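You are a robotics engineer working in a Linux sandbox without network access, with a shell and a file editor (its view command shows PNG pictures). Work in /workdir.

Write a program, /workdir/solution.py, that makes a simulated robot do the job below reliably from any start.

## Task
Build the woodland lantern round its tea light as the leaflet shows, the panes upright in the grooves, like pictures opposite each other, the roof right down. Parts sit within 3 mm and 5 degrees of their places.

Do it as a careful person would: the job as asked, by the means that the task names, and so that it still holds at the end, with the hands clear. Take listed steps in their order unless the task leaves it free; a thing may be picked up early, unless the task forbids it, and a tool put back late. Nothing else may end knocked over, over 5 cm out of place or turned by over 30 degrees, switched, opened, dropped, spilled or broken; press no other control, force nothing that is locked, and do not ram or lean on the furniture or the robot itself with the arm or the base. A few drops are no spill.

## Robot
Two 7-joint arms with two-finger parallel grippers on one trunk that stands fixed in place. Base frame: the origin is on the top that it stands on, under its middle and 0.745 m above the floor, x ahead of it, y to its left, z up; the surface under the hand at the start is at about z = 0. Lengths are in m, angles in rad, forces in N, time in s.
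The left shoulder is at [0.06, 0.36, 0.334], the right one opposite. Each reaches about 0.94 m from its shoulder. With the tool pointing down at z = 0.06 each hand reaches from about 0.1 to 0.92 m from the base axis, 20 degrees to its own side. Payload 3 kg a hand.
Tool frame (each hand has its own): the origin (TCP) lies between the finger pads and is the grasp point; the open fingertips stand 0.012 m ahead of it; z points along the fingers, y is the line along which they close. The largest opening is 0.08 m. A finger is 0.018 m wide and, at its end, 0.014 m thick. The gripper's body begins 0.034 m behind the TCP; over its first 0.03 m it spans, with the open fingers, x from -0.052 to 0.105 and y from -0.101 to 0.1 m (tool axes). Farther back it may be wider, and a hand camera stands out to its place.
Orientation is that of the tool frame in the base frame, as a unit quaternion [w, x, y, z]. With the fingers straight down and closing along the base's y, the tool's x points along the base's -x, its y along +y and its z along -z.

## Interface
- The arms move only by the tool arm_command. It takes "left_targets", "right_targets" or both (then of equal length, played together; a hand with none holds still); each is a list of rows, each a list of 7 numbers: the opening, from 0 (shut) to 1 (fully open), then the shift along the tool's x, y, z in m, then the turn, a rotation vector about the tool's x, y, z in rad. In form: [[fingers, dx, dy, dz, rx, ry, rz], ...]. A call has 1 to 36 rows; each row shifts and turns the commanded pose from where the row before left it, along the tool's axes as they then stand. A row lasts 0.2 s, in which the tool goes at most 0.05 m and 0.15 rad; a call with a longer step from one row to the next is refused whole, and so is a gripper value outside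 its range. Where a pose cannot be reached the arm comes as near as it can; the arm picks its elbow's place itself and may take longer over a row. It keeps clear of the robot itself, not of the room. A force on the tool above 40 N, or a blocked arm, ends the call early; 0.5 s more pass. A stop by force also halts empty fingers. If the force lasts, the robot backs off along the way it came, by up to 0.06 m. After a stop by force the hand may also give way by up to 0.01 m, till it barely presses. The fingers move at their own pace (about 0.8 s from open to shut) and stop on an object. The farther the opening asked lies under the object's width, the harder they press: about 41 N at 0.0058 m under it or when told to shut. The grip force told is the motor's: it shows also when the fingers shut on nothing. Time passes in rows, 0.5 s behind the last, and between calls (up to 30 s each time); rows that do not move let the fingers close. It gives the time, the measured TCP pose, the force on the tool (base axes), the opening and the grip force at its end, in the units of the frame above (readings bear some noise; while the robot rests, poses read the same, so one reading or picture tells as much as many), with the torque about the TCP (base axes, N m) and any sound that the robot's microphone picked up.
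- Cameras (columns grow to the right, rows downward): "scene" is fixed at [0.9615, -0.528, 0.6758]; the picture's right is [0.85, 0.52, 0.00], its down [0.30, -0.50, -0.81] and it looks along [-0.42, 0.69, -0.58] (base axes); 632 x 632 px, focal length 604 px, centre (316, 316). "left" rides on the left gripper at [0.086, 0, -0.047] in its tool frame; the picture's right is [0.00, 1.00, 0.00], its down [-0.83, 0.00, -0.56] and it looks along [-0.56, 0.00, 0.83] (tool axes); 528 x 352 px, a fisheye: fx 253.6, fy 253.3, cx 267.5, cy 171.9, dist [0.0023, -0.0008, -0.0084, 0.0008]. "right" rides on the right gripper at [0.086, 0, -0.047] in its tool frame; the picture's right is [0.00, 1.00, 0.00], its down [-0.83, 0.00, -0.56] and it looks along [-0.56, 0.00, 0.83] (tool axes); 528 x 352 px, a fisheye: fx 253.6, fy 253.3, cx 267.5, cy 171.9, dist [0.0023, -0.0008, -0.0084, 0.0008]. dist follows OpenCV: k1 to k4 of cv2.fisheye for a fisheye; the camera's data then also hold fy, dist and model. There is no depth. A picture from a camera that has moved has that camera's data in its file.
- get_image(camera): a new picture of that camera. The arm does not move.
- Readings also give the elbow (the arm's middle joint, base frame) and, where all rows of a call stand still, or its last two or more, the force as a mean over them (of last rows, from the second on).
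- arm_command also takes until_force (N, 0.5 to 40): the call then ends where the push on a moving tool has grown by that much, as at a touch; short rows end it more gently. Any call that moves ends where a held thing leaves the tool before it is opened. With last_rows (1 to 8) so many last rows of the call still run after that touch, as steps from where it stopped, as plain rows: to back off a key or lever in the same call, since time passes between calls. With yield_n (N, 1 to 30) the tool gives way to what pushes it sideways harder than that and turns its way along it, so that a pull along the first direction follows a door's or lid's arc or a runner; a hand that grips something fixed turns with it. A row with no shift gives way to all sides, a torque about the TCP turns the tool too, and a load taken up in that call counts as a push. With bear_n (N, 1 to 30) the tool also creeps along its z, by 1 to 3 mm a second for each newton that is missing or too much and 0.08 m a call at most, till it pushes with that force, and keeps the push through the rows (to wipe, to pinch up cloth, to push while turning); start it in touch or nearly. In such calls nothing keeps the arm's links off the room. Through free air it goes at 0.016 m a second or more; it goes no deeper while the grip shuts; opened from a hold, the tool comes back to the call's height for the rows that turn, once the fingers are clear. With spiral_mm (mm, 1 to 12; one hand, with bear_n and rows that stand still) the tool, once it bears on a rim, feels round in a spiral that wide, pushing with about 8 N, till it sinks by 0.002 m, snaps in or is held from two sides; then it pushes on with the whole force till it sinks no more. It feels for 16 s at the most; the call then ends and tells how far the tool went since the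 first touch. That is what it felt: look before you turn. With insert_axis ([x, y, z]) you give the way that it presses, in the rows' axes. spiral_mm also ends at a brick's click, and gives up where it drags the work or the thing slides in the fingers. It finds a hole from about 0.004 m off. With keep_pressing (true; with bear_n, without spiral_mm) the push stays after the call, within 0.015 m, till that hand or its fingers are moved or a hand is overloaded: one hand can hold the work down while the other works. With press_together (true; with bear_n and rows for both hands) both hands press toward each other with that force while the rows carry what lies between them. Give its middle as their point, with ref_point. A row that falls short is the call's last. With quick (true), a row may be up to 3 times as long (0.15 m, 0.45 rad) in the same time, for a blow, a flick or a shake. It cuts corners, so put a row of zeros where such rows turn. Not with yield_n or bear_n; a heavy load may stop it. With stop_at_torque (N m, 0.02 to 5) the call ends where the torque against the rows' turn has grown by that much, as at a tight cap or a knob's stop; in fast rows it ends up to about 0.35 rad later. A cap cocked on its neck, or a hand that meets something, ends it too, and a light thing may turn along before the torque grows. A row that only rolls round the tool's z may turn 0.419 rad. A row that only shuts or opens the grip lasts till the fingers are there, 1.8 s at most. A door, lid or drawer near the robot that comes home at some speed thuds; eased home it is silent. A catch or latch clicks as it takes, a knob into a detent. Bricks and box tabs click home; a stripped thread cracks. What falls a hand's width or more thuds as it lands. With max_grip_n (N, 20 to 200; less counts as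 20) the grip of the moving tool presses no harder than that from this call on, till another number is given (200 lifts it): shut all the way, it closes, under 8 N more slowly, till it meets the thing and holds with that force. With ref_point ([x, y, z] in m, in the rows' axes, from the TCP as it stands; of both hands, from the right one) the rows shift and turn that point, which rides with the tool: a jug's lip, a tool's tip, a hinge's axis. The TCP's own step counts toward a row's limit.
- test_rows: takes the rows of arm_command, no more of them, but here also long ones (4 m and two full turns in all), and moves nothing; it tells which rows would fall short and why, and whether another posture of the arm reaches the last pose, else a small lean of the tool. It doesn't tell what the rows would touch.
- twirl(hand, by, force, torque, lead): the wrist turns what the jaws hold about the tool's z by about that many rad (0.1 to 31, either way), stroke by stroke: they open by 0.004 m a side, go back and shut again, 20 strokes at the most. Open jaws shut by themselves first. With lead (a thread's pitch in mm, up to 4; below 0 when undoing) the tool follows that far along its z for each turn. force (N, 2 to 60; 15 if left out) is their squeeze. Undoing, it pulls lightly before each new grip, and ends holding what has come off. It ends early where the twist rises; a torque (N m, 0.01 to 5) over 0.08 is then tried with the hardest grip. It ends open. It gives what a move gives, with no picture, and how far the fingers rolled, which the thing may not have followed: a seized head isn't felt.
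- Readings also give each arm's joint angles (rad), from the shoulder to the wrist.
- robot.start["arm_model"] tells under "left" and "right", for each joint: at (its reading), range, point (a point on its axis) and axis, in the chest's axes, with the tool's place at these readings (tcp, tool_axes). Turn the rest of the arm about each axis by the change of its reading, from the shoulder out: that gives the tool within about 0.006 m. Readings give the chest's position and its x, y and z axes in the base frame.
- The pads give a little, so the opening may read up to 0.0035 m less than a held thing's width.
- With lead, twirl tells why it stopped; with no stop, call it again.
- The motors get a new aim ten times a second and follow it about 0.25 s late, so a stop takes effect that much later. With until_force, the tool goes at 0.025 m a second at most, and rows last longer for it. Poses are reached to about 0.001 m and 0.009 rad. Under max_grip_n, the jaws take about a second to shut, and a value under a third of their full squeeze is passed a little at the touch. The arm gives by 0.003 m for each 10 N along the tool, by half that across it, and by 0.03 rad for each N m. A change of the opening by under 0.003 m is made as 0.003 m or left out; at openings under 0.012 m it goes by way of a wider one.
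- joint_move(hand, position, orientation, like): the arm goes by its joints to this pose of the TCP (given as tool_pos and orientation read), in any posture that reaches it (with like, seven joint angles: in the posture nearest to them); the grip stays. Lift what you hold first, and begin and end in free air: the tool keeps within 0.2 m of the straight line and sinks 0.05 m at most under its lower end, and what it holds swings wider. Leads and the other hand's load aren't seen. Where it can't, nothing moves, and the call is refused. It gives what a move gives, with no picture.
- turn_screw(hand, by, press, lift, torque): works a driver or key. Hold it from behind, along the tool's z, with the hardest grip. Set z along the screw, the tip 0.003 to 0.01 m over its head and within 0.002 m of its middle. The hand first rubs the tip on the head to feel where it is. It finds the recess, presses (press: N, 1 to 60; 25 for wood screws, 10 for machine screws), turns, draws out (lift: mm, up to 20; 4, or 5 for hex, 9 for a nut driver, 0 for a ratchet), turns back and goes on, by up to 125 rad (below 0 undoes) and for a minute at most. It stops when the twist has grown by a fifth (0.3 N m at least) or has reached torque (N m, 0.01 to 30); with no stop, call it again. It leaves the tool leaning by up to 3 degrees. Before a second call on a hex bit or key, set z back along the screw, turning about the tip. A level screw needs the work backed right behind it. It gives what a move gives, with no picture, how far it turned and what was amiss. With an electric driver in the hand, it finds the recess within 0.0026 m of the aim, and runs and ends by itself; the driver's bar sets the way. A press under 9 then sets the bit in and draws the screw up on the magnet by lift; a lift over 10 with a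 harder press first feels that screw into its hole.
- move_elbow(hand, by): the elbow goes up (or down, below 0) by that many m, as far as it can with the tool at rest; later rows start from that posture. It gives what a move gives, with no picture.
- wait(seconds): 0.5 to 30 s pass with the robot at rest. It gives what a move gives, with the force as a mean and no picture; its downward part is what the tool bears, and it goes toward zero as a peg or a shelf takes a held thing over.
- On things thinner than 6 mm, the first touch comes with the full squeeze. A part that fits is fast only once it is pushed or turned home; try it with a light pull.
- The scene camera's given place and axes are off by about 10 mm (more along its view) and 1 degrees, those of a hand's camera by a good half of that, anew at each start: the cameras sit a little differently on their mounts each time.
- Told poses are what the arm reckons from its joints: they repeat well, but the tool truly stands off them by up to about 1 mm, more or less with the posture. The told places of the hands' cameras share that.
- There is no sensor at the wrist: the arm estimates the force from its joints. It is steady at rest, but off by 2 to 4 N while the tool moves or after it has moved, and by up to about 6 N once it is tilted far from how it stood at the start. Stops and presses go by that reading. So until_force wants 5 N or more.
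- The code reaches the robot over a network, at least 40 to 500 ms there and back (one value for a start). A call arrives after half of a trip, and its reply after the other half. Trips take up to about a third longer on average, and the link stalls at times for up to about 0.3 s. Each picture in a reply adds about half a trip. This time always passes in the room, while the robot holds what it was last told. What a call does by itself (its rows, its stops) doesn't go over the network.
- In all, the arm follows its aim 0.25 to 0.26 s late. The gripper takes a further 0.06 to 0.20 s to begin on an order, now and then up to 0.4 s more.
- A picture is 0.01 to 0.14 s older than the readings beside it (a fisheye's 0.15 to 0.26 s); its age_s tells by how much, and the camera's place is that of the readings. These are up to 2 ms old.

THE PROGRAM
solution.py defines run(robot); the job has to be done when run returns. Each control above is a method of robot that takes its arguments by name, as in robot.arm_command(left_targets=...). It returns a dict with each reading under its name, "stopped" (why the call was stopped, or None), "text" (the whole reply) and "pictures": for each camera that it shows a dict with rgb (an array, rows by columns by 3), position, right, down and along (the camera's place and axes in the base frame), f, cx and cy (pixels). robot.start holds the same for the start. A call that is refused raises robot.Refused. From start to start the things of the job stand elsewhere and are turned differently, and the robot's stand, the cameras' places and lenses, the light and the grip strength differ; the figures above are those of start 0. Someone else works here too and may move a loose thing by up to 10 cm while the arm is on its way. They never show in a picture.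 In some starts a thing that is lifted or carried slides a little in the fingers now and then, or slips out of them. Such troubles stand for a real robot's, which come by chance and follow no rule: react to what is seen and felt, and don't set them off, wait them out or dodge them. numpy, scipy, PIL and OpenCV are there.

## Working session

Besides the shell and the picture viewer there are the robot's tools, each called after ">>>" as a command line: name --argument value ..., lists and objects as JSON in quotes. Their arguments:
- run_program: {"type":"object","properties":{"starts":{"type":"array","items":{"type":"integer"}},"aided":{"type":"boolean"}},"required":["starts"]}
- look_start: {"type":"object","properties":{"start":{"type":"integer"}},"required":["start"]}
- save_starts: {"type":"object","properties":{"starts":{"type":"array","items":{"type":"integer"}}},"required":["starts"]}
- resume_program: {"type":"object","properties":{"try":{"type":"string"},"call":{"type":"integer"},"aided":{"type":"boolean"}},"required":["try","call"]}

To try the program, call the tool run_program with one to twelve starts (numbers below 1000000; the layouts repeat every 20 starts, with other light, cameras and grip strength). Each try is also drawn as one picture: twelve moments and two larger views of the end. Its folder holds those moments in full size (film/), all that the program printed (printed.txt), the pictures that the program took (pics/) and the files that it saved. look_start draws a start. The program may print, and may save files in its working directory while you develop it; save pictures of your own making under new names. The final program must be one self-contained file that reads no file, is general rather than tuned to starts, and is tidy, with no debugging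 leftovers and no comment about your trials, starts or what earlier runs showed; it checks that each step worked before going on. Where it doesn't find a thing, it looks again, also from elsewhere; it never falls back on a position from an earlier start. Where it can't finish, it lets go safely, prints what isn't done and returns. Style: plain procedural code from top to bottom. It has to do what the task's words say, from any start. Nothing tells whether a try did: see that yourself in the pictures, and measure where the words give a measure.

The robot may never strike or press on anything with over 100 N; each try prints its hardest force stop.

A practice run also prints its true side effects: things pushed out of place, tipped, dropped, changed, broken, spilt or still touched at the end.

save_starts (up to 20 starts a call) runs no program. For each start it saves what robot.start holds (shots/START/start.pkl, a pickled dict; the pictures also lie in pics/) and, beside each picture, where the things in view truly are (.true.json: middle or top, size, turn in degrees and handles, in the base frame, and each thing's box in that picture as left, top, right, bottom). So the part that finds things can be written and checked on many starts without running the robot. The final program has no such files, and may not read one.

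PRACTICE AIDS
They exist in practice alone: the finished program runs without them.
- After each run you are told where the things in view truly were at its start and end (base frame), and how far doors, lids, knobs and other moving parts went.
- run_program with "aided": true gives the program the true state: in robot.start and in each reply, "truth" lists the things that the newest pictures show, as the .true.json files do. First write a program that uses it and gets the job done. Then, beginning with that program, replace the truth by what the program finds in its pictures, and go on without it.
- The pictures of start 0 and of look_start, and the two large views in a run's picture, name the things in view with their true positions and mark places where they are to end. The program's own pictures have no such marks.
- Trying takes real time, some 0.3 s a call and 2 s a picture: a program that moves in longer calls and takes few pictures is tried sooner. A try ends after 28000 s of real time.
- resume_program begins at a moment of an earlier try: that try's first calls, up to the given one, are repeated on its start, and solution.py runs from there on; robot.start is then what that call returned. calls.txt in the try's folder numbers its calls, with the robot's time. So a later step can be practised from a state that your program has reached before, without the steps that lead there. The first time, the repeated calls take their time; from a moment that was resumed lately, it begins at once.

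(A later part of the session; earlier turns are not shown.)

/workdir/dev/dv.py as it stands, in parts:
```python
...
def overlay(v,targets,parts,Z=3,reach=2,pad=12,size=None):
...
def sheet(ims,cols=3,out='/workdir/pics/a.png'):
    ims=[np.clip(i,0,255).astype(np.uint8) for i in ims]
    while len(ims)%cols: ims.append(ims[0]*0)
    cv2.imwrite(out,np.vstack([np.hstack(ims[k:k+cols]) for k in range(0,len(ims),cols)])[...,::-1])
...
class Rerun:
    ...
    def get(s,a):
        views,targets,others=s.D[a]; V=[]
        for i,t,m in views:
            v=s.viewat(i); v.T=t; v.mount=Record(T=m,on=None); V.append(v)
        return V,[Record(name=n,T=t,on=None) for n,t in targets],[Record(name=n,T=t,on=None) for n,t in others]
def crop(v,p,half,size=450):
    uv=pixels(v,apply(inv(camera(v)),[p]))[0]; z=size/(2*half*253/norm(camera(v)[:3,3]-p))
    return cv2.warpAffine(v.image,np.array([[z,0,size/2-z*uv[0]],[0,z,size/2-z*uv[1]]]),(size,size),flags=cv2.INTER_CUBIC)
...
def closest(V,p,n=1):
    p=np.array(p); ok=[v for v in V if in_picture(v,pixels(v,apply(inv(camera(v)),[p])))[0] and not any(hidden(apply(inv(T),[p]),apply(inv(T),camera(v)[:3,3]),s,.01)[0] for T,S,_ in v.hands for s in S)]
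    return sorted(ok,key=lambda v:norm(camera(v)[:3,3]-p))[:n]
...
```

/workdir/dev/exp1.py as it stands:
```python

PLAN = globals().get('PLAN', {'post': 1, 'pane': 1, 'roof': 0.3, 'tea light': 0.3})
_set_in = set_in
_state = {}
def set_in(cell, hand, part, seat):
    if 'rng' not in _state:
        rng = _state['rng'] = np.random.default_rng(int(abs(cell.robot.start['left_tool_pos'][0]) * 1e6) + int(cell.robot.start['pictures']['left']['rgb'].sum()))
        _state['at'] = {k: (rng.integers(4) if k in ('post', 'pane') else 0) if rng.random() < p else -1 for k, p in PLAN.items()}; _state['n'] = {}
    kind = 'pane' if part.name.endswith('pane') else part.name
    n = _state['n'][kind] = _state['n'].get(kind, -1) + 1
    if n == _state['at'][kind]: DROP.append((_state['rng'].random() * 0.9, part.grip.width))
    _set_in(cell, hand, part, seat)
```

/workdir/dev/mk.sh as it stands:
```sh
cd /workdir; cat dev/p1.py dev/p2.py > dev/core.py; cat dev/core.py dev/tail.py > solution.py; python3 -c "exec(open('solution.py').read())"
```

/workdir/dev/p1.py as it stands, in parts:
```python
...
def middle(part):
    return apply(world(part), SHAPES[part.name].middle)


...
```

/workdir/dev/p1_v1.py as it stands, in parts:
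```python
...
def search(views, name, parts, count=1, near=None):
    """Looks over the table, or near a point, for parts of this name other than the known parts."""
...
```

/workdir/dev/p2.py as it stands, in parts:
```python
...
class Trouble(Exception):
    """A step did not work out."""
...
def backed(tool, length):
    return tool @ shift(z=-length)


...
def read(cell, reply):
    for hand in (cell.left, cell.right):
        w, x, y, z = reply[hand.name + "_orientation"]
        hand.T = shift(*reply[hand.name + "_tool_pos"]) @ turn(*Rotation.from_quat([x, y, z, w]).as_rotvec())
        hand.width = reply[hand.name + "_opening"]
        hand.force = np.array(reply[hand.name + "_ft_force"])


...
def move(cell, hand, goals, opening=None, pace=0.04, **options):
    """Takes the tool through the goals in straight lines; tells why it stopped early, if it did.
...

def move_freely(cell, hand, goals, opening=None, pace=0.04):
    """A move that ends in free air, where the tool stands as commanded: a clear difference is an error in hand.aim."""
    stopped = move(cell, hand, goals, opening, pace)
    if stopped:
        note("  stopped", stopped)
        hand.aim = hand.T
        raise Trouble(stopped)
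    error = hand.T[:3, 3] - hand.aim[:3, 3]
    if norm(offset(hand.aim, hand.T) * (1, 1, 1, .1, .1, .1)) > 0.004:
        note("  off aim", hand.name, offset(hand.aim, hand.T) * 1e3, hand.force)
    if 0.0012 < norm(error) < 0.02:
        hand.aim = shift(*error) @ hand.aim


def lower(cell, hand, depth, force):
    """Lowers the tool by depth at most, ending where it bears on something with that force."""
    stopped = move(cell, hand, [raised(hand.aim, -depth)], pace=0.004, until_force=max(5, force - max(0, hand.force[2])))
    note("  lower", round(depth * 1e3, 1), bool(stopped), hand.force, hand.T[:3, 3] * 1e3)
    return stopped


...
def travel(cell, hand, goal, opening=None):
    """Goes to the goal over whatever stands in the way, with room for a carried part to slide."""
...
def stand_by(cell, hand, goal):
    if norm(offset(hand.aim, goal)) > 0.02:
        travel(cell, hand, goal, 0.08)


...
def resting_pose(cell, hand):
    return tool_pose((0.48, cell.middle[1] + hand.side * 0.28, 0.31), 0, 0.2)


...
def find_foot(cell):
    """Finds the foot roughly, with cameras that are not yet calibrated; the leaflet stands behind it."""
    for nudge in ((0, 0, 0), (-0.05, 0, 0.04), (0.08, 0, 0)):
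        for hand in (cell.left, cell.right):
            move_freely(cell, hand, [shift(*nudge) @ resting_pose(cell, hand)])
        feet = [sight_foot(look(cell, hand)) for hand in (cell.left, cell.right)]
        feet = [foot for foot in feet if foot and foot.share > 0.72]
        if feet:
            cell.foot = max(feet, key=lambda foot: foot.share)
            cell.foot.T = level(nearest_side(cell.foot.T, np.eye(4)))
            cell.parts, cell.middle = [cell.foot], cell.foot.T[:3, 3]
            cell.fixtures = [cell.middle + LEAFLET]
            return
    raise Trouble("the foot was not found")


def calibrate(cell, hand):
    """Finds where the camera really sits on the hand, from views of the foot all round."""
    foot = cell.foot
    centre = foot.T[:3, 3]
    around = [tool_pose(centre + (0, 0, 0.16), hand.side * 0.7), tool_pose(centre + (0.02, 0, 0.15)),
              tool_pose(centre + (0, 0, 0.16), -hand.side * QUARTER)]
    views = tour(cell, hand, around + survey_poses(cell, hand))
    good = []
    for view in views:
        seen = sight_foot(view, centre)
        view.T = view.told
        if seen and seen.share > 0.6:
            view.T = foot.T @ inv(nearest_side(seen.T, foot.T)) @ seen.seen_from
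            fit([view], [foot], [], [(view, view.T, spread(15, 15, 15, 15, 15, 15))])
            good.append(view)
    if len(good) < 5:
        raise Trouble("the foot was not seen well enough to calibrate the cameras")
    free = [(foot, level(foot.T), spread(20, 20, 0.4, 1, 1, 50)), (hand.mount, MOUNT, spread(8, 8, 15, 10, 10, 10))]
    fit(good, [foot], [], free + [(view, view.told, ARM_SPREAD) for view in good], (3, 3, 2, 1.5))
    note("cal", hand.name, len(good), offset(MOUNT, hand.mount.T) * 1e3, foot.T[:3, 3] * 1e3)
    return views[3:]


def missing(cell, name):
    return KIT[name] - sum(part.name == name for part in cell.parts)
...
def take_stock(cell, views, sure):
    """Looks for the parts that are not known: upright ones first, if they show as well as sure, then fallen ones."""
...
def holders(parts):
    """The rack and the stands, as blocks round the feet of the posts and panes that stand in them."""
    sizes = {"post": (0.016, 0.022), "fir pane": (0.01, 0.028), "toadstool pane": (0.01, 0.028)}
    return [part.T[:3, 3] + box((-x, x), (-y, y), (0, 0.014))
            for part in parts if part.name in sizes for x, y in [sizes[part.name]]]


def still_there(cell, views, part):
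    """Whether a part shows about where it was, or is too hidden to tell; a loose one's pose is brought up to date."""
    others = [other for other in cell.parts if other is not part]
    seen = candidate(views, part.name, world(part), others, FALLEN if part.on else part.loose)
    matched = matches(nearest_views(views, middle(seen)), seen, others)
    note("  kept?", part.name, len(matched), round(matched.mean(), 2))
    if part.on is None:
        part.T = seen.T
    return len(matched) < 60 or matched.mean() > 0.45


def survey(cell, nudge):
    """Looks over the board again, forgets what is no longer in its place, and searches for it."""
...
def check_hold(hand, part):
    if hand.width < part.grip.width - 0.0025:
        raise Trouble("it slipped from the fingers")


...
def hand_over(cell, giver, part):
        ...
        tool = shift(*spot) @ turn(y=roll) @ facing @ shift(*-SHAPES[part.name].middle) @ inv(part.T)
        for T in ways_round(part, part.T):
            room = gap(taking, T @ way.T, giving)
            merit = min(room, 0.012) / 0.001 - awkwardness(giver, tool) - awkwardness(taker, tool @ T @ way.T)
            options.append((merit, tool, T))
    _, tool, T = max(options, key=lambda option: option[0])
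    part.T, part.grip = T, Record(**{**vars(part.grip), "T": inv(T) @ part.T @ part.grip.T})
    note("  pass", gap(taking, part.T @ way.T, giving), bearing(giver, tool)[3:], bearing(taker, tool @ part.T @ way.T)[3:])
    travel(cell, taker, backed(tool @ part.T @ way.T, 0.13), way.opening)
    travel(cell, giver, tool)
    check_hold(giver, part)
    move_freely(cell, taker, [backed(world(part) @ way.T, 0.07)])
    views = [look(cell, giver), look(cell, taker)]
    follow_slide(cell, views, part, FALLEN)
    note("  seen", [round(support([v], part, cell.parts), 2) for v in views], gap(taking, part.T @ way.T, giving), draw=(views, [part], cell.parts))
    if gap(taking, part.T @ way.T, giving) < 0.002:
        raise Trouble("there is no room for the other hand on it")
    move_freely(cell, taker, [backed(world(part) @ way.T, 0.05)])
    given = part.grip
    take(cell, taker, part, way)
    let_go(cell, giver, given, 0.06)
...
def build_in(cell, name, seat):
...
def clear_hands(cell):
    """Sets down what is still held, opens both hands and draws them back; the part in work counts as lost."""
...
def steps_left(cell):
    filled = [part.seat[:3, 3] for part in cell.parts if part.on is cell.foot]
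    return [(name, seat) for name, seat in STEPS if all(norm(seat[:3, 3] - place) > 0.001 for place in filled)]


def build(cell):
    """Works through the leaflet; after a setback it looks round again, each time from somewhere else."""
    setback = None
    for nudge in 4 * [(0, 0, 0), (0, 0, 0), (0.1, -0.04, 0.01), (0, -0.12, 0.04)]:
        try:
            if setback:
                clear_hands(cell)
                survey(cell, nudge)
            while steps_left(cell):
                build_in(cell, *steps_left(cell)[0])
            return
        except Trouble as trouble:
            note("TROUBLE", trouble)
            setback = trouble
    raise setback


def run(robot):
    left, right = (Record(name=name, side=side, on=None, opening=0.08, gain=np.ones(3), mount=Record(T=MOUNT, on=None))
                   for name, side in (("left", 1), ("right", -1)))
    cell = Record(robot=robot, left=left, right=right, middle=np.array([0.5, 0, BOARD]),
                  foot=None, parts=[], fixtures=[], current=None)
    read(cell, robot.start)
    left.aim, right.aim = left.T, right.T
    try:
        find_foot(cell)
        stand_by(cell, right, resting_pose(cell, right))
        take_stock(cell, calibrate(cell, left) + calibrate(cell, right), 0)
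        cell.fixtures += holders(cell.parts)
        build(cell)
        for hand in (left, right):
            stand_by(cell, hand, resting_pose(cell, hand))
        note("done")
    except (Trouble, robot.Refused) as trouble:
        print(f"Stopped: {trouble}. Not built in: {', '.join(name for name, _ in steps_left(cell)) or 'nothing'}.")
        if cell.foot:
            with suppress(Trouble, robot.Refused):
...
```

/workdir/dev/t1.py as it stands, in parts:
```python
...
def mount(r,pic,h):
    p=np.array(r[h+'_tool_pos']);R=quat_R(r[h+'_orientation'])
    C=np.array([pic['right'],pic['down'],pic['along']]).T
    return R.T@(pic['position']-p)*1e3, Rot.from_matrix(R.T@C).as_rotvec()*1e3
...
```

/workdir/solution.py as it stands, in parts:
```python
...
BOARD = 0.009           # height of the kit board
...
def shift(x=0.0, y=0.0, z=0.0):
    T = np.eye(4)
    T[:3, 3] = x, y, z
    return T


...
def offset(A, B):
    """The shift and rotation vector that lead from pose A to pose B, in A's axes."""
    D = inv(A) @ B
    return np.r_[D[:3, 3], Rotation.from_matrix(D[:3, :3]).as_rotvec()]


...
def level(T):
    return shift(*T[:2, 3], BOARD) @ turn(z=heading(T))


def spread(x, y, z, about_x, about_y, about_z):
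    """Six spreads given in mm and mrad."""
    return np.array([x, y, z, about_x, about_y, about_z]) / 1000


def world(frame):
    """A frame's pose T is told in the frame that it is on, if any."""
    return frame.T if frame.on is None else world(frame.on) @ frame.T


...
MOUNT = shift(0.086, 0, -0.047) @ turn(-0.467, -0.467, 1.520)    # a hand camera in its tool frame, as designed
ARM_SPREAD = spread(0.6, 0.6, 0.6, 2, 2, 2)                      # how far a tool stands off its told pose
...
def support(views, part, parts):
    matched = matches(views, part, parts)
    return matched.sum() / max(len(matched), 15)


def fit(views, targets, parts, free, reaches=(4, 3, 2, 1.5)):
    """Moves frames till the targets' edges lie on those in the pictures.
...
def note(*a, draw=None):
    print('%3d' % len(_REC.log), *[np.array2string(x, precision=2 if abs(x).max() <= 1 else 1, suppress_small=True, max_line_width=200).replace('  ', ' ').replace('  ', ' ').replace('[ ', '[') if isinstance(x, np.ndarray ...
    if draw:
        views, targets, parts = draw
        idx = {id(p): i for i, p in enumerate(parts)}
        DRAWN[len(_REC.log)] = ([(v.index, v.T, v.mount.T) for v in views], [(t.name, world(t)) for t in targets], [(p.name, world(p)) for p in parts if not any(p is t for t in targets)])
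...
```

```bash
cd /workdir && python3 - <<'EOF'
s=open('dev/p2.py').read()
def rep(a,b,n=1):
    global s
    assert s.count(a)==n,(a,s.count(a)); s=s.replace(a,b)
a=s.index('def move_freely'); b=s.index('def lower(')
s=s[:a]+'''def move_freely(cell, hand, goals, opening=None, pace=0.04):
    """A move that ends in free air, where the tool stands as commanded: a clear difference is an error in hand.aim."""
    stopped = move(cell, hand, goals, opening, pace)
    error = hand.T[:3, 3] - hand.aim[:3, 3]
    if stopped or norm(offset(hand.aim, hand.T) * (1, 1, 1, .1, .1, .1)) > 0.004: note("  off aim", hand.name, offset(hand.aim, hand.T) * 1e3, hand.force)
    if stopped or norm(offset(hand.aim, hand.T)[3:]) > 0.025:
        hand.aim = hand.T
    elif norm(error) > 0.0012:
        hand.aim = shift(*error) @ hand.aim
    if stopped or norm(error) > 0.02:
        raise Trouble(stopped or "the arm fell short")


'''+s[b:]
rep('''    travel(cell, taker, backed(tool @ part.T @ way.T, 0.13), way.opening)
    travel(cell, giver, tool)
    check_hold(giver, part)
    move_freely(cell, taker, [backed(world(part) @ way.T, 0.07)])
''','''    stand_by(cell, taker, resting_pose(cell, taker))
    travel(cell, giver, tool)
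    travel(cell, taker, backed(world(part) @ way.T, 0.13), way.opening)
    move_freely(cell, taker, [backed(world(part) @ way.T, 0.07)])
    check_hold(giver, part)
''')
rep('''    if len(good) < 5:
        raise Trouble("the foot was not seen well enough to calibrate the cameras")
    free = [(foot, level(foot.T), spread(20, 20, 0.4, 1, 1, 50)), (hand.mount, MOUNT, spread(8, 8, 15, 10, 10, 10))]
    fit(good, [foot], [], free + [(view, view.told, ARM_SPREAD) for view in good], (3, 3, 2, 1.5))
    note("cal", hand.name, len(good), offset(MOUNT, hand.mount.T) * 1e3, foot.T[:3, 3] * 1e3)
''','''    free = [(foot, level(foot.T), spread(20, 20, 0.4, 1, 1, 50)), (hand.mount, MOUNT, spread(8, 8, 15, 10, 10, 10))]
    if len(good) >= 5:
        fit(good, [foot], [], free + [(view, view.told, ARM_SPREAD) for view in good], (3, 3, 2, 1.5))
    note("cal", hand.name, len(good), offset(MOUNT, hand.mount.T) * 1e3, foot.T[:3, 3] * 1e3, np.array([support([view], foot, []) for view in views]), np.array([norm(offset(view.told, view.T)[:3]) * 1e3 for view in good]))
    if len(good) < 5 or any(norm(offset(view.told, view.T)[:3]) > 0.003 for view in good):
        raise Trouble("the views of the foot do not agree")
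''')
rep('''def calibrate(cell, hand):
    """Finds where the camera really sits on the hand, from views of the foot all round."""
    foot = cell.foot
''','''def calibrate(cell, hand):
    """Finds where the camera really sits on the hand, from views of the foot all round."""
    foot, hand.mount.T = cell.foot, MOUNT
''')
rep('''    for nudge in ((0, 0, 0), (-0.05, 0, 0.04), (0.08, 0, 0)):
''','''    cell.left.mount.T = cell.right.mount.T = MOUNT
    for nudge in ((0, 0, 0), (-0.05, 0, 0.04), (0.08, 0, 0)):
''')
rep("    foot, hand.mount.T = cell.foot, MOUNT\n","    foot = cell.foot\n")
rep('''def still_there(''','''def first_survey(cell):
    find_foot(cell)
    stand_by(cell, cell.right, resting_pose(cell, cell.right))
    take_stock(cell, calibrate(cell, cell.left) + calibrate(cell, cell.right), 0)
    cell.fixtures += holders(cell.parts)
    cell.calibrated = True


def still_there(''')
a=s.index('def build(cell)')
s=s[:a]+'''def build(cell):
    """Works through the leaflet; after a setback it looks round again, each time from somewhere else."""
    for nudge in 4 * [(0, 0, 0), (0, 0, 0), (0.1, -0.04, 0.01), (0, -0.12, 0.04)]:
        try:
            if cell.calibrated:
                clear_hands(cell)
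                survey(cell, nudge)
            else:
                first_survey(cell)
            while steps_left(cell):
                build_in(cell, *steps_left(cell)[0])
            for hand in (cell.left, cell.right):
                stand_by(cell, hand, resting_pose(cell, hand))
            return
        except Trouble as trouble:
            note("TROUBLE", trouble)
            setback = trouble
    raise setback


def run(robot):
    left, right = (Record(name=name, side=side, on=None, opening=0.08, gain=np.ones(3), mount=Record(T=MOUNT, on=None))
                   for name, side in (("left", 1), ("right", -1)))
    cell = Record(robot=robot, left=left, right=right, middle=np.array([0.5, 0, BOARD]),
                  foot=None, parts=[], fixtures=[], current=None, calibrated=False)
    read(cell, robot.start)
    left.aim, right.aim = left.T, right.T
    try:
        build(cell)
        note("done")
    except (Trouble, robot.Refused) as trouble:
        print(f"Stopped: {trouble}. Not built in: {', '.join(name for name, _ in steps_left(cell)) or 'nothing'}.")
        if cell.calibrated:
            with suppress(Trouble, robot.Refused):
                clear_hands(cell)
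'''
open('dev/p2.py','w').write(s)
EOF
sh dev/mk.sh; cat dev/exp1.py >> solution.py; sed -i "s/^PLAN = .*/PLAN = {'post': 1, 'pane': 1, 'roof': 0.6, 'tea light': 0.4}/" solution.py
```

```text
(no output)
```

>>> run_program --starts '[68,69,70,71,72,73,74,75]' --aided true

```text
start 68: the program ran to its end; ended at 1961 s after 890 calls; force stops 0; side effects: none; picture: runs/020_start68/film.png
truly, at the start (base frame, m): electric tea light middle [0.714, 0.175, 0.028], turned -58.0 degrees; grooved post middle [0.46, 0.146, 0.059], turned 90.0 degrees; grooved post middle [0.46, 0.192, 0.059], turned 90.0 degrees; grooved post middle [0.46, 0.238, 0.059], turned 90.0 degrees; grooved post middle [0.46, 0.284, 0.059], turned 90.0 degrees; fir pane middle [0.465, -0.165, 0.05], turned 90.0 degrees; toadstool pane middle [0.465, -0.27, 0.05], turned 90.0 degrees; toadstool pane middle [0.56, -0.165, 0.05], turned 90.0 degrees; fir pane middle [0.56, -0.27, 0.05], turned 90.0 degrees; lantern roof middle [0.602, 0.308, 0.036], turned -142.0 degrees; lantern foot middle [0.54, 0.0, 0.019], turned 90.0 degrees; lantern kit board middle [0.575, 0.0, 0.012], turned 90.0 degrees
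truly, at the end (base frame, m): electric tea light middle [0.546, -0.013, 0.041], turned -65.0 degrees; grooved post middle [0.502, -0.05, 0.065], turned 175.0 degrees; grooved post middle [0.508, 0.03, 0.065], turned 176.0 degrees; grooved post middle [0.582, -0.056, 0.065], turned 176.0 degrees; grooved post middle [0.588, 0.024, 0.065], turned 86.0 degrees; fir pane middle [0.505, -0.01, 0.07], turned 86.0 degrees; toadstool pane middle [0.414, -0.268, 0.011], turned 89.0 degrees; toadstool pane middle [0.669, -0.051, 0.011], turned 0.0 degrees; fir pane middle [0.585, -0.016, 0.07], turned 86.0 degrees; lantern roof middle [0.602, 0.308, 0.036], turned -142.0 degrees; lantern leaflet middle [0.284, -0.025, 0.133], turned 86.0 degrees; lantern foot middle [0.545, -0.013, 0.019], turned 86.0 degrees; lantern kit board middle [0.574, 0.0, 0.012], turned 90.0 degrees
883 TROUBLE there is no room to grip it
Stopped: there is no room to grip it. Not built in: toadstool pane, toadstool pane, roof.
 calls 889 cpu 426

start 69: the program ran to its end; ended at 1218 s after 600 calls; force stops 0; side effects: none; picture: runs/020_start69/film.png
truly, at the start (base frame, m): electric tea light middle [0.717, 0.107, 0.028], turned 168.0 degrees; grooved post middle [0.46, 0.146, 0.059], turned 90.0 degrees; grooved post middle [0.46, 0.192, 0.059], turned 90.0 degrees; grooved post middle [0.46, 0.238, 0.059], turned 90.0 degrees; grooved post middle [0.46, 0.284, 0.059], turned 90.0 degrees; fir pane middle [0.465, -0.165, 0.05], turned 90.0 degrees; toadstool pane middle [0.465, -0.27, 0.05], turned 90.0 degrees; toadstool pane middle [0.56, -0.165, 0.05], turned 90.0 degrees; fir pane middle [0.56, -0.27, 0.05], turned 90.0 degrees; lantern roof middle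 [0.606, 0.261, 0.036], turned -59.0 degrees; lantern foot middle [0.54, 0.0, 0.019], turned 90.0 degrees; lantern kit board middle [0.575, 0.0, 0.012], turned 90.0 degrees; lantern leaflet middle [0.292, -0.1, 0.133], turned 90.0 degrees
truly, at the end (base frame, m): grooved post middle [0.499, -0.041, 0.065], turned -180.0 degrees; grooved post middle [0.498, 0.039, 0.065], turned 90.0 degrees; grooved post middle [0.579, -0.041, 0.065], turned 0.0 degrees; grooved post middle [0.578, 0.039, 0.065], turned 90.0 degrees; fir pane middle [0.498, -0.001, 0.07], turned 91.0 degrees; toadstool pane middle [0.538, -0.041, 0.07], turned 0.0 degrees; fir pane middle [0.579, -0.001, 0.07], turned 90.0 degrees; lantern roof middle [0.539, -0.001, 0.135], turned 0.0 degrees; lantern leaflet middle [0.292, -0.1, 0.133], turned 90.0 degrees; lantern foot middle [0.538, -0.001, 0.019], turned 90.0 degrees; lantern kit board middle [0.575, 0.0, 0.012], turned 90.0 degrees
solution.py:817: RuntimeWarning: Mean of empty slice.
  note("  kept?", part.name, len(matched), round(matched.mean(), 2))
  ret = ret.dtype.type(ret / rcount)
596   gauge [1. 0.98 0.75 0.45] seat [0.1 -0. -0.2 -1.3 2.7 -0.5]
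598 done
 calls 598 cpu 196

start 70: the program ran to its end; ended at 760 s after 421 calls; force stops 0; side effects: none; picture: runs/020_start70/film.png
truly, at the start (base frame, m): electric tea light middle [0.667, 0.011, 0.028], turned -173.0 degrees; grooved post middle [0.41, 0.046, 0.059], turned 90.0 degrees; grooved post middle [0.41, 0.092, 0.059], turned 90.0 degrees; grooved post middle [0.41, 0.138, 0.059], turned 90.0 degrees; grooved post middle [0.41, 0.184, 0.059], turned 90.0 degrees; fir pane middle [0.415, -0.265, 0.05], turned 90.0 degrees; toadstool pane middle [0.415, -0.37, 0.05], turned 90.0 degrees; toadstool pane middle [0.51, -0.265, 0.05], turned 90.0 degrees; fir pane middle [0.51, -0.37, 0.05], turned 90.0 degrees; lantern roof middle [0.572, 0.139, 0.036], turned 1.0 degrees; lantern leaflet middle [0.25, -0.132, 0.133], turned 90.0 degrees; lantern foot middle [0.49, -0.1, 0.019], turned 90.0 degrees; lantern kit board middle [0.525, -0.1, 0.012], turned 90.0 degrees
truly, at the end (base frame, m): grooved post middle [0.448, -0.141, 0.065], turned -179.0 degrees; grooved post middle [0.448, -0.061, 0.065], turned -179.0 degrees; grooved post middle [0.529, -0.14, 0.065], turned -179.0 degrees; grooved post middle [0.527, -0.06, 0.065], turned 91.0 degrees; toadstool pane middle [0.488, -0.141, 0.07], turned 1.0 degrees; fir pane middle [0.528, -0.1, 0.07], turned 91.0 degrees; lantern roof middle [0.487, -0.101, 0.135], turned 1.0 degrees; lantern foot middle [0.488, -0.1, 0.019], turned 91.0 degrees; lantern leaflet middle [0.25, -0.132, 0.133], turned 90.0 degrees; lantern kit board middle [0.525, -0.1, 0.012], turned 90.0 degrees
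418   gauge [0.97 0.96 0.75 0.51] seat [-0.4 -0.2 -0.3 -2.3 2.8 3.1]
420 done
 calls 420 cpu 120

start 71: the program ran to its end; ended at 853 s after 477 calls; force stops 0; side effects: none; picture: runs/020_start71/film.png
truly, at the start (base frame, m): electric tea light middle [0.62, 0.121, 0.028], turned 134.0 degrees; grooved post middle [0.46, 0.146, 0.059], turned 90.0 degrees; grooved post middle [0.46, 0.192, 0.059], turned 90.0 degrees; grooved post middle [0.46, 0.238, 0.059], turned 90.0 degrees; grooved post middle [0.46, 0.284, 0.059], turned 90.0 degrees; fir pane middle [0.465, -0.165, 0.05], turned 90.0 degrees; toadstool pane middle [0.465, -0.27, 0.05], turned 90.0 degrees; toadstool pane middle [0.56, -0.165, 0.05], turned 90.0 degrees; fir pane middle [0.56, -0.27, 0.05], turned 90.0 degrees; lantern roof middle [0.596, 0.268, 0.036], turned 131.0 degrees; lantern foot middle [0.54, 0.0, 0.019], turned 90.0 degrees; lantern kit board middle [0.575, 0.0, 0.012], turned 90.0 degrees; lantern leaflet middle [0.28, -0.007, 0.133], turned 86.0 degrees
truly, at the end (base frame, m): grooved post middle [0.507, -0.048, 0.065], turned 4.0 degrees; grooved post middle [0.501, 0.032, 0.065], turned -177.0 degrees; grooved post middle [0.587, -0.042, 0.065], turned -176.0 degrees; grooved post middle [0.581, 0.037, 0.065], turned 94.0 degrees; fir pane middle [0.504, -0.008, 0.07], turned 94.0 degrees; toadstool pane middle [0.547, -0.045, 0.07], turned 4.0 degrees; fir pane middle [0.584, -0.003, 0.07], turned 94.0 degrees; lantern roof middle [0.544, -0.006, 0.135], turned -176.0 degrees; lantern leaflet middle [0.28, -0.007, 0.133], turned 86.0 degrees; lantern foot middle [0.544, -0.005, 0.019], turned 94.0 degrees; lantern kit board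 middle [0.576, -0.003, 0.012], turned 90.0 degrees
474   gauge [1. 0.98 0.76 0.51] seat [-0.2 -0.1 -0.2 -2.8 6. -0.1]
476 done
 calls 476 cpu 171

start 72: the program ran to its end; ended at 1475 s after 729 calls; force stops 0; side effects: none; picture: runs/020_start72/film.png
truly, at the start (base frame, m): electric tea light middle [0.689, 0.149, 0.028], turned 36.0 degrees; grooved post middle [0.46, 0.146, 0.059], turned 90.0 degrees; grooved post middle [0.46, 0.192, 0.059], turned 90.0 degrees; grooved post middle [0.46, 0.238, 0.059], turned 90.0 degrees; grooved post middle [0.46, 0.284, 0.059], turned 90.0 degrees; fir pane middle [0.465, -0.165, 0.05], turned 90.0 degrees; toadstool pane middle [0.465, -0.27, 0.05], turned 90.0 degrees; toadstool pane middle [0.56, -0.165, 0.05], turned 90.0 degrees; fir pane middle [0.56, -0.27, 0.05], turned 90.0 degrees; lantern roof middle [0.595, 0.272, 0.036], turned 124.0 degrees; lantern leaflet middle [0.293, -0.017, 0.133], turned 90.0 degrees; lantern foot middle [0.54, 0.0, 0.019], turned 90.0 degrees; lantern kit board middle [0.575, 0.0, 0.012], turned 90.0 degrees
truly, at the end (base frame, m): electric tea light middle [0.511, 0.026, 0.049], turned -139.0 degrees; grooved post middle [0.485, -0.024, 0.068], turned 173.0 degrees; grooved post middle [0.494, 0.055, 0.067], turned 173.0 degrees; grooved post middle [0.564, -0.034, 0.066], turned 173.0 degrees; grooved post middle [0.573, 0.046, 0.065], turned -7.0 degrees; fir pane middle [0.489, 0.016, 0.072], turned 83.0 degrees; toadstool pane middle [0.448, -0.075, 0.01], turned 117.0 degrees; toadstool pane middle [0.613, -0.165, 0.016], turned 11.0 degrees; fir pane middle [0.629, 0.003, 0.022], turned 52.0 degrees; lantern roof middle [0.605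, 0.263, 0.036], turned 124.0 degrees; lantern leaflet middle [0.293, -0.017, 0.133], turned 90.0 degrees; lantern foot middle [0.528, 0.01, 0.021], turned 83.0 degrees; lantern kit board middle [0.584, -0.009, 0.012], turned 90.0 degrees
722 TROUBLE it is not where it was seen
Stopped: it is not where it was seen. Not built in: tea light, fir pane, toadstool pane, toadstool pane, roof.
 calls 728 cpu 381

start 73: the program ran to its end; ended at 1545 s after 692 calls; force stops 0; side effects: none; picture: runs/020_start73/film.png
truly, at the start (base frame, m): electric tea light middle [0.688, -0.01, 0.028], turned -147.0 degrees; grooved post middle [0.46, 0.046, 0.059], turned 90.0 degrees; grooved post middle [0.46, 0.092, 0.059], turned 90.0 degrees; grooved post middle [0.46, 0.138, 0.059], turned 90.0 degrees; grooved post middle [0.46, 0.184, 0.059], turned 90.0 degrees; fir pane middle [0.465, -0.265, 0.05], turned 90.0 degrees; toadstool pane middle [0.465, -0.37, 0.05], turned 90.0 degrees; toadstool pane middle [0.56, -0.265, 0.05], turned 90.0 degrees; fir pane middle [0.56, -0.37, 0.05], turned 90.0 degrees; lantern roof middle [0.619, 0.176, 0.036], turned -164.0 degrees; lantern foot middle [0.54, -0.1, 0.019], turned 90.0 degrees; lantern kit board middle [0.575, -0.1, 0.012], turned 90.0 degrees; lantern leaflet middle [0.279, -0.112, 0.133], turned 85.0 degrees
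truly, at the end (base frame, m): electric tea light middle [0.531, -0.099, 0.041], turned -150.0 degrees; grooved post middle [0.49, -0.138, 0.065], turned 177.0 degrees; grooved post middle [0.493, -0.058, 0.065], turned 179.0 degrees; grooved post middle [0.571, -0.141, 0.065], turned -2.0 degrees; grooved post middle [0.573, -0.061, 0.065], turned 88.0 degrees; fir pane middle [0.41, -0.267, 0.009], turned 90.0 degrees; toadstool pane middle [0.46, -0.37, 0.05], turned 90.0 degrees; toadstool pane middle [0.559, -0.26, 0.05], turned 90.0 degrees; fir pane middle [0.516, -0.324, 0.018], turned 73.0 degrees; lantern roof middle [0.619, 0.176, 0.036], turned -164.0 degrees; lantern leaflet middle [0.279, -0.112, 0.133], turned 85.0 degrees; lantern foot middle [0.532, -0.099, 0.019], turned 88.0 degrees; lantern kit board middle [0.574, -0.1, 0.012], turned 90.0 degrees
684 TROUBLE there is no room to grip it
Stopped: there is no room to grip it. Not built in: fir pane, fir pane, toadstool pane, toadstool pane, roof.
 calls 690 cpu 413

start 74: the program ran to its end; ended at 1938 s after 860 calls; force stops 0; side effects: none; picture: runs/020_start74/film.png
truly, at the start (base frame, m): electric tea light middle [0.717, 0.216, 0.028], turned -24.0 degrees; grooved post middle [0.46, 0.146, 0.059], turned 90.0 degrees; grooved post middle [0.46, 0.192, 0.059], turned 90.0 degrees; grooved post middle [0.46, 0.238, 0.059], turned 90.0 degrees; grooved post middle [0.46, 0.284, 0.059], turned 90.0 degrees; fir pane middle [0.465, -0.165, 0.05], turned 90.0 degrees; toadstool pane middle [0.465, -0.27, 0.05], turned 90.0 degrees; toadstool pane middle [0.56, -0.165, 0.05], turned 90.0 degrees; fir pane middle [0.56, -0.27, 0.05], turned 90.0 degrees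; lantern roof middle [0.572, 0.329, 0.036], turned 147.0 degrees; lantern foot middle [0.54, 0.0, 0.019], turned 90.0 degrees; lantern kit board middle [0.575, 0.0, 0.012], turned 90.0 degrees; lantern leaflet middle [0.291, -0.014, 0.133], turned 90.0 degrees
truly, at the end (base frame, m): electric tea light middle [0.543, -0.018, 0.041], turned -80.0 degrees; grooved post middle [0.487, -0.022, 0.065], turned 139.0 degrees; grooved post middle [0.539, 0.038, 0.065], turned 139.0 degrees; grooved post middle [0.547, -0.074, 0.065], turned 139.0 degrees; grooved post middle [0.599, -0.014, 0.065], turned 49.0 degrees; fir pane middle [0.513, 0.009, 0.07], turned 48.0 degrees; toadstool pane middle [0.434, -0.024, 0.019], turned 27.0 degrees; toadstool pane middle [0.509, -0.121, 0.011], turned 46.0 degrees; fir pane middle [0.573, -0.044, 0.07], turned 49.0 degrees; lantern roof middle [0.572, 0.328, 0.036], turned 147.0 degrees; lantern leaflet middle [0.291, -0.014, 0.133], turned 90.0 degrees; lantern foot middle [0.543, -0.018, 0.019], turned 49.0 degrees; lantern kit board middle [0.575, -0.001, 0.012], turned 90.0 degrees
855   off aim right [-0. 1.4 -4.2 3.3 -1.9 -1.7] [-1.7 1.5 10.7]
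856   lower 23.0 True [-1.3 2.4 0.8] [539.2 -50.4 128.4]
 calls 859 cpu 408

start 75: the program ran to its end; ended at 1594 s after 726 calls; force stops 8, the hardest at 82 N; side effects: none; picture: runs/020_start75/film.png
truly, at the start (base frame, m): electric tea light middle [0.619, 0.124, 0.028], turned 159.0 degrees; grooved post middle [0.46, 0.146, 0.059], turned 90.0 degrees; grooved post middle [0.46, 0.192, 0.059], turned 90.0 degrees; grooved post middle [0.46, 0.238, 0.059], turned 90.0 degrees; grooved post middle [0.46, 0.284, 0.059], turned 90.0 degrees; fir pane middle [0.465, -0.165, 0.05], turned 90.0 degrees; toadstool pane middle [0.465, -0.27, 0.05], turned 90.0 degrees; toadstool pane middle [0.56, -0.165, 0.05], turned 90.0 degrees; fir pane middle [0.56, -0.27, 0.05], turned 90.0 degrees; lantern roof middle [0.553, 0.309, 0.036], turned 75.0 degrees; lantern foot middle [0.54, 0.0, 0.019], turned 90.0 degrees; lantern kit board middle [0.575, 0.0, 0.012], turned 90.0 degrees; lantern leaflet middle [0.306, -0.106, 0.133], turned 91.0 degrees
truly, at the end (base frame, m): electric tea light middle [0.558, -0.018, 0.041], turned 151.0 degrees; grooved post middle [0.519, -0.059, 0.065], turned -179.0 degrees; grooved post middle [0.516, 0.021, 0.065], turned -178.0 degrees; grooved post middle [0.599, -0.056, 0.065], turned -178.0 degrees; grooved post middle [0.596, 0.024, 0.065], turned 92.0 degrees; fir pane middle [0.518, -0.018, 0.07], turned 93.0 degrees; toadstool pane middle [0.56, -0.058, 0.07], turned 2.0 degrees; toadstool pane middle [0.64, -0.094, 0.021], turned -45.0 degrees; fir pane middle [0.598, -0.016, 0.07], turned 92.0 degrees; lantern roof middle [0.566, 0.292, 0.036], turned 76.0 degrees; lantern leaflet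 middle [0.306, -0.106, 0.133], turned 91.0 degrees; lantern foot middle [0.558, -0.018, 0.019], turned 92.0 degrees; lantern kit board middle [0.592, -0.017, 0.012], turned 91.0 degrees
solution.py:817: RuntimeWarning: Mean of empty slice.
  note("  kept?", part.name, len(matched), round(matched.mean(), 2))
  ret = ret.dtype.type(ret / rcount)
ped: stopped in row 21 (left hand): the force on the tool passed its limit at 40 N (the readings are from after the stop); the commanded pose is now the measured one. Not built in: post, post, post, post, toadstool pane, toadstool pane, roof.
721   lower 23.0 False [-0.2 -1.5 1.8] [594.8 24.6 98.2]
 calls 724 cpu 475
```

```bash
cd /workdir; cat > dev/tr.py <<'EOF'
import sys,re
run=sys.argv[1]; lo=int(sys.argv[2]) if len(sys.argv)>2 else 0; hi=int(sys.argv[3]) if len(sys.argv)>3 else 9999
pat=sys.argv[4] if len(sys.argv)>4 else 'TROUBLE|fallen|choose [1-9]|choose 0 -|dragged|  pass|  seen|off aim|lost|  feel'
line=''
for l in open(f'/workdir/runs/{run}/log.txt'):
    m=re.match(r'\s*(\d+) ',l)
    if m and lo<=int(m.group(1))<=hi and re.search(pat,l):
        l=re.sub(r'np.float64','',re.sub(r'\s+',' ',l.strip())); l=re.sub(r'(\.\d{4})\d+',r'\1',l); l=l.replace('toadstool pane','toad').replace('fir pane','fir')
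        if 'dragged' in l: l=l[:l.index(']')+8]
        if 'choose' in l: l=l[:l.index('[')]
        if ' pass' in l: l=l[:l.index('[')]
        print(l[:100],end='\n' if 'TROUBLE' in l else ' | ')
print()
EOF
for s in 68 69 73; do echo == $s; python3 dev/tr.py 020_start$s 0 $((s==69?999:600)); done
```

```text
== 68
159 off aim left [0.3 -0.1 -0.1 -4.1 3.9 -1.5] [-2.4 -0.3 -0.2] | 159 TROUBLE injected drop
302 off aim right [0.2 -0.5 0.3 1.6 8. 3.7] [1.8 -0.9 -0.9] | 302 TROUBLE injected drop
324 fallen toad 0.96 [414.9 -267.5 11. ] tilt 104 | 324 choose 9 -36.2  | 330 TROUBLE there is no room to grip it
354 fallen toad 0.74 [562.6 -166.5 51. ] tilt 5 | 380 choose 9 -37.0  | 388 TROUBLE there is no room to grip it
412 fallen toad 0.7 [562.8 -164.2 51.2] tilt 5 | 438 choose 9 -36.7  | 446 TROUBLE there is no room to grip it
470 fallen toad 0.73 [555.9 -163.1 50.9] tilt 7 | 496 choose 9 -37.1  | 504 TROUBLE there is no room to grip it
528 fallen toad 0.8 [553.1 -162.2 49.7] tilt 5 | 554 choose 9 -36.6  | 562 TROUBLE there is no room to grip it
586 fallen toad 0.97 [509. -165.2 20.6] tilt 90 | 586 choose 11 12.1  | 591 feel False [-0.2 0.1 3.9 0.8 -0.1 0.9] [-0.4 0.4 3.1] | 593 pass 0.0050  | 598 seen [(0.77), (0.45)] 0.0058 | 
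== 69
41 off aim left [0.4 0. 0.4 -0.8 -3.3 -3.6] [-0.9 -1.2 -0.9] | 41 TROUBLE injected drop
133 off aim left [0.7 0.2 0.5 -3.4 4.7 -4. ] [0.3 1.2 -0.9] | 133 TROUBLE stopped in row 11 (left hand): the held thing left the tool; the commanded pose is now t
155 fallen post 0.82 [556.6 122.5 16.2] tilt 90 | 155 choose 7 8.2  | 160 feel True [-0.5 0. 2.7 -2. 3.1 -4.4] [0. 0.4 -0.7] | 162 pass 0.0282  | 167 seen [(0.7), (0.93)] 0.0274 | 208 off aim left [0.1 0.3 0.4 0.3 3.8 1.3] [1. -1.1 -0.8] | 208 TROUBLE injected drop
230 fallen post 0.77 [510.9 129.5 17.2] tilt 90 | 230 choose 11 3.5  | 235 feel False [0.5 -0.4 5.6 1.4 -1.9 1.7] [1.9 -0.9 0.5] | 237 pass 0.0165  | 242 seen [(0.76), (0.88)] 0.0160 | 334 off aim right [0.3 0.1 0.1 -1.9 1.7 4.7] [-1.3 1.9 -1.1] | 334 TROUBLE injected drop
356 fallen fir 0.91 [610.1 -267.3 10.3] tilt 90 | 356 choose 11 -2.2  | 360 dragged [42.4 -42.4 0. ] None [ | 360 TROUBLE there is no room to grip it
382 fallen fir 0.8 [651.7 -308. 9.7] tilt 90 | 382 choose 11 6.2  | 387 feel True [-0.3 -0.5 1.2 -1.8 1. 0.4] [-0.6 1.2 0.4] | 389 pass 0.0078  | 391 off aim left [-0.1 0.3 -1.2 2.8 -1.5 0.1] [-1.9 1.4 -1.6] | 391 TROUBLE stopped in row 5 (right hand): the held thing left the tool; the commanded pose is now t
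413 fallen fir 0.89 [648.5 24.9 9.4] tilt 90 | 413 choose 11 -5.0  | 417 dragged [34.4 83.1 0. ] None [ | 417 TROUBLE there is no room to grip it
420 off aim left [-1.4 2.6 6.1 -3.6 6.3 -4.4] [1.1 -1.4 -0.6] | 439 fallen fir 0.9 [679.6 98.5 9.8] tilt 90 | 439 choose 9 1.3  | 444 feel True [-0.3 0.2 1.6 -4.3 -7.7 -6.7] [1. -2.8 1.5] | 446 pass 0.0093  | 451 seen [(0.32), (0.67)] 0.0126 | 548 off aim left [-0.3 0.7 -1. -0.2 6.9 -6.2] [3. 1. 0.2] | 548 TROUBLE stopped in row 8 (left hand): the held thing left the tool; the commanded pose is now th

== 73
42 off aim left [0.6 -0. 0.5 -1.8 -5.4 -1.3] [0. 1.1 -0.2] | 42 TROUBLE injected drop
153 off aim left [-0.3 0.7 0.7 2.9 4.5 2.6] [0. 0.5 -0.8] | 153 TROUBLE injected drop
175 fallen post 0.76 [541.6 68. 16.6] tilt 90 | 175 choose 7 8.5  | 180 feel False [-0.3 1.2 2.6 -7.3 -4.5 5.5] [2. 0.8 3.1] | 182 pass 0.0280  | 187 seen [(0.78), (0.92)] 0.0264 | 276 off aim right [0.3 -0.9 -0.6 0.6 3. 2.5] [-0.5 -0.4 -0.9] | 276 TROUBLE injected drop
298 fallen fir 0.93 [516.1 -324. 17.6] tilt 93 | 298 choose 11 -19.1  | 304 TROUBLE there is no room to grip it
328 fallen fir 0.77 [464.2 -263.4 50.1] tilt 1 | 357 choose 11 -19.4  | 365 TROUBLE there is no room to grip it
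389 fallen fir 0.72 [468.2 -262.7 50.5] tilt 6 | 415 choose 11 -19.5  | 423 TROUBLE there is no room to grip it
447 fallen fir 0.75 [459.9 -261.2 50.3] tilt 5 | 476 choose 11 -19.4  | 484 TROUBLE there is no room to grip it
508 fallen fir 0.89 [410. -266.6 8.9] tilt 101 | 508 choose 9 -33.9  | 508 choose 11 -19.2  | 508 TROUBLE there is no room to grip it
530 fallen fir 0.93 [515.6 -323.6 17.9] tilt 93 | 530 choose 9 -34.8  | 530 choose 11 -20.4  | 530 TROUBLE there is no room to grip it
552 fallen fir 0.93 [515.7 -323.6 18. ] tilt 93 | 552 choose 9 -34.1  | 552 choose 11 -20.3  | 552 TROUBLE there is no room to grip it
574 fallen fir 0.92 [515.4 -323.6 18.1] tilt 93 | 574 choose 9 -32.4  | 574 choose 11 -20.1  | 574 TROUBLE there is no room to grip it
596 fallen fir 0.9 [515.3 -324.1 18.2] tilt 93 | 596 choose 9 -35.0  | 596 choose 11 -20.4  | 596 TROUBLE there is no room to grip it
```

```bash
cd /workdir && for s in 71 72 74 75; do echo == $s; python3 dev/tr.py 020_start$s 0 $((s==72?400:560)) | sed -E 's/[0-9]+ off aim (left|right) \[[^]]*\] \[[^]]*\] \| ([0-9]+ TROUBLE inj)/\2/'; done
```

```text
== 71
66 TROUBLE injected drop
88 fallen post 0.6 [428.2 15.5 18. ] tilt 90 | 88 choose 7 3.7  | 93 feel False [-1.5 0.7 3.6 -5.1 -3.3 1.4] [-0.5 0.2 -0.2] | 95 pass 0.0274  | 100 seen [(0.72), (0.83)] 0.0270 | 307 TROUBLE injected drop
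329 fallen toad 0.82 [535.1 -85.7 21.3] tilt 89 | 329 choose 11 -26.5  | 333 dragged [-0. -90. 0.] None [ | 333 TROUBLE there is no room to grip it
355 fallen toad 0.92 [537. -93.8 20.9] tilt 88 | 355 choose 11 -28.0  | 359 dragged [120. 0. 0.] None [ | 359 TROUBLE there is no room to grip it
381 fallen toad 0.96 [592.9 -95.5 9.4] tilt 90 | 381 choose 9 -30.2  | 385 dragged [84.9 -84.9 0. ] None [ | 385 TROUBLE there is no room to grip it
391 off aim right [-0.6 -1.4 5.5 1.6 2.3 4.2] [-0.6 0.3 0.8] | 407 fallen toad 0.84 [648.2 -143.5 9.1] tilt 90 | 407 choose 11 6.4  | 412 feel True [0. 0.9 1. -4.8 2.8 1.6] [0.4 0.1 1.9] | 414 pass 0.0080  | 419 seen [(0.93), (0.63)] 0.0115 | 
== 72
78 TROUBLE injected drop
305 TROUBLE injected drop
327 fallen toad 0.96 [439.2 -64.9 10.3] tilt 90 | 327 choose 10 -28.7  | 329 TROUBLE it is not where it was seen
351 fallen toad 0.78 [541.4 -40. 71.3] tilt 1 | 353 TROUBLE it is not where it was seen
375 fallen toad 0.87 [541.1 -38.1 70.3] tilt 1 | 377 TROUBLE it is not where it was seen
399 fallen toad 0.9 [540.9 -38.1 70.3] tilt 1 | 
== 74
72 TROUBLE injected drop
94 fallen post 0.84 [488.4 11.2 79.7] tilt 0 | 262 TROUBLE injected drop
284 fallen toad 0.93 [510.2 -107.9 20.9] tilt 85 | 284 choose 9 -5.4  | 310 choose 9 -7.4  | 318 TROUBLE there is no room to grip it
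342 choose 10 -10.4  | 368 choose 10 -10.1  | 372 TROUBLE it is not where it was seen
394 fallen toad 0.8 [537.1 -43.8 71.9] tilt 0 | 396 TROUBLE it is not where it was seen
418 fallen toad 0.89 [537.5 -42.8 70.9] tilt 1 | 420 TROUBLE it is not where it was seen
442 fallen toad 0.88 [538. -43.4 71.7] tilt 1 | 468 choose 9 -12.2  | 472 TROUBLE it is not where it was seen
494 fallen toad 0.83 [539.1 -43.8 71.3] tilt 1 | 526 choose 9 -24.3  | 530 TROUBLE it is not where it was seen
552 fallen toad 0.89 [539.4 -43.4 70.4] tilt 1 | 554 TROUBLE it is not where it was seen

== 75
41 TROUBLE injected drop
63 fallen tea light 0.87 [539.3 0.2 40.7] tilt 3 | 156 TROUBLE injected drop
178 fallen post 0.57 [615.5 83.9 16.6] tilt 90 | 178 choose 3 9.4  | 183 feel False [0.7 -0.4 5. 0.2 2.7 -0.3] [0.8 -1.3 0.9] | 185 pass 0.0260  | 190 seen [(0.8), (0.88)] 0.0260 | 304 TROUBLE injected drop
326 fallen toad 0.85 [615.8 -72.6 21.6] tilt 90 | 326 choose 9 -17.9  | 364 choose 9 -17.7  | 370 dragged [63.6 -63.6 0. ] None [ | 370 TROUBLE there is no room to grip it
392 fallen roof 0.48 [556.7 -17.1 -4.5] tilt 179 | 392 fallen tea light 0.36 [394.2 -297. 22.4] tilt 58 | 392 fallen fir 0.41 [596. -14.7 69.5] tilt 0 | 392 fallen fir 0.41 [596. -14.7 69.5] tilt 0 | 392 fallen toad 0.58 [559. -56.4 71.7] tilt 1 | 392 fallen toad 0.68 [637.6 -90.7 22. ] tilt 91 | 392 fallen post 0.63 [595.9 23.1 64.5] tilt 180 | 392 fallen post 0.7 [517.7 -57. 65.6] tilt 0 | 392 fallen post 0.75 [515.6 22.6 65.3] tilt 180 | 392 fallen post 0.67 [598. -56.1 63.4] tilt 179 | 396 TROUBLE the fingers met something on their way
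418 fallen post 0.85 [595.9 22.7 64.8] tilt 180 | 418 choose 0 -3.2  | 418 TROUBLE there is no room to grip it
440 fallen post 0.71 [517.3 -56.5 66.4] tilt 1 | 440 choose 0 -3.0  | 440 TROUBLE there is no room to grip it
462 fallen post 0.81 [516.6 -58.1 66. ] tilt 1 | 462 choose 0 -3.9  | 462 TROUBLE there is no room to grip it
484 fallen post 0.82 [516.7 -56.9 66.3] tilt 0 | 492 off aim left [-1.6 -1.6 0.3 2. -2. -1.5] [1. -1.2 4.3] | Traceback (most recent call last):
  File "/workdir/dev/tr.py", line 11, in <module>
    if ' pass' in l: l=l[:l.index('[')]
                          ~~~~~~~^^^^^
ValueError: substring not found
```

```bash
cd /workdir && sed -i "s/if ' pass' in l: l/if re.match(r'\\\\d+ pass',l): l/" dev/tr.py; python3 dev/tr.py 020_start72 326 329 . ; python3 dev/tr.py 020_start75 364 392 'drag|lower|kept|off' ; cat > dev/t8.py <<'EOF'
exec(open('/workdir/dev/dv.py').read())
ims=[]
for run,a,n in (('020_start68',324,2),('020_start73',298,2),('020_start72',327,2),('020_start74',284,2),('020_start75',326,2),('020_start71',329,1)):
    X=Rerun(run); V,T,O=X.get(a); c=middle(T[0])
    ims+=[crop(v,c,.13,300) for v in closest(V,c,n)]
X=Rerun('020_start72'); V,T,O=X.get(329); ims.append(overlay(V[0],T,O+T,size=(300,300),pad=40))
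sheet(ims,6)
EOF
python3 dev/t8.py
```

```text
327 kept? foot 241 0.91 | 327 kept? roof 438 0.94 | 327 kept? tea light 133 0.95 | 327 kept? fir 41 0.85 | 327 kept? fir 115 0.85 | 327 kept? toad 184 0.77 | 327 kept? post 312 0.92 | 327 kept? post 238 0.89 | 327 kept? post 242 0.92 | 327 kept? post 148 0.92 | 327 fallen toad 0.96 [439.2 -64.9 10.3] tilt 90 | 327 stock foot 0.99 [541. 0.] roof 0.94 [594. 272.] toad 0.96 [475. -44.] | 327 toad right | 327 choose 10 -28.7  | 327 drag 2 0 | 327 choose 0 13.8  | 329 look 0.32 [541.1 -42.2 29.7] | 329 TROUBLE it is not where it was seen

366 drag 21 69 | 369 lower 25.0 True [-0.6 -0.8 1.9] [621.8 -98.5 33.1] | 370 dragged [63.6 -63.6 0. ] None [ | 392 kept? foot 272 0.06 | 392 kept? roof 183 0.01 | 392 kept? fir 90 0.0 | 392 kept? fir 179 0.0 | 392 kept? toad 103 0.0 | 392 kept? post 134 0.05 | 392 kept? post 168 0.05 | 392 kept? post 125 0.02 | 392 kept? tea light 178 0.22 | 392 kept? post 248 0.01 | 
```

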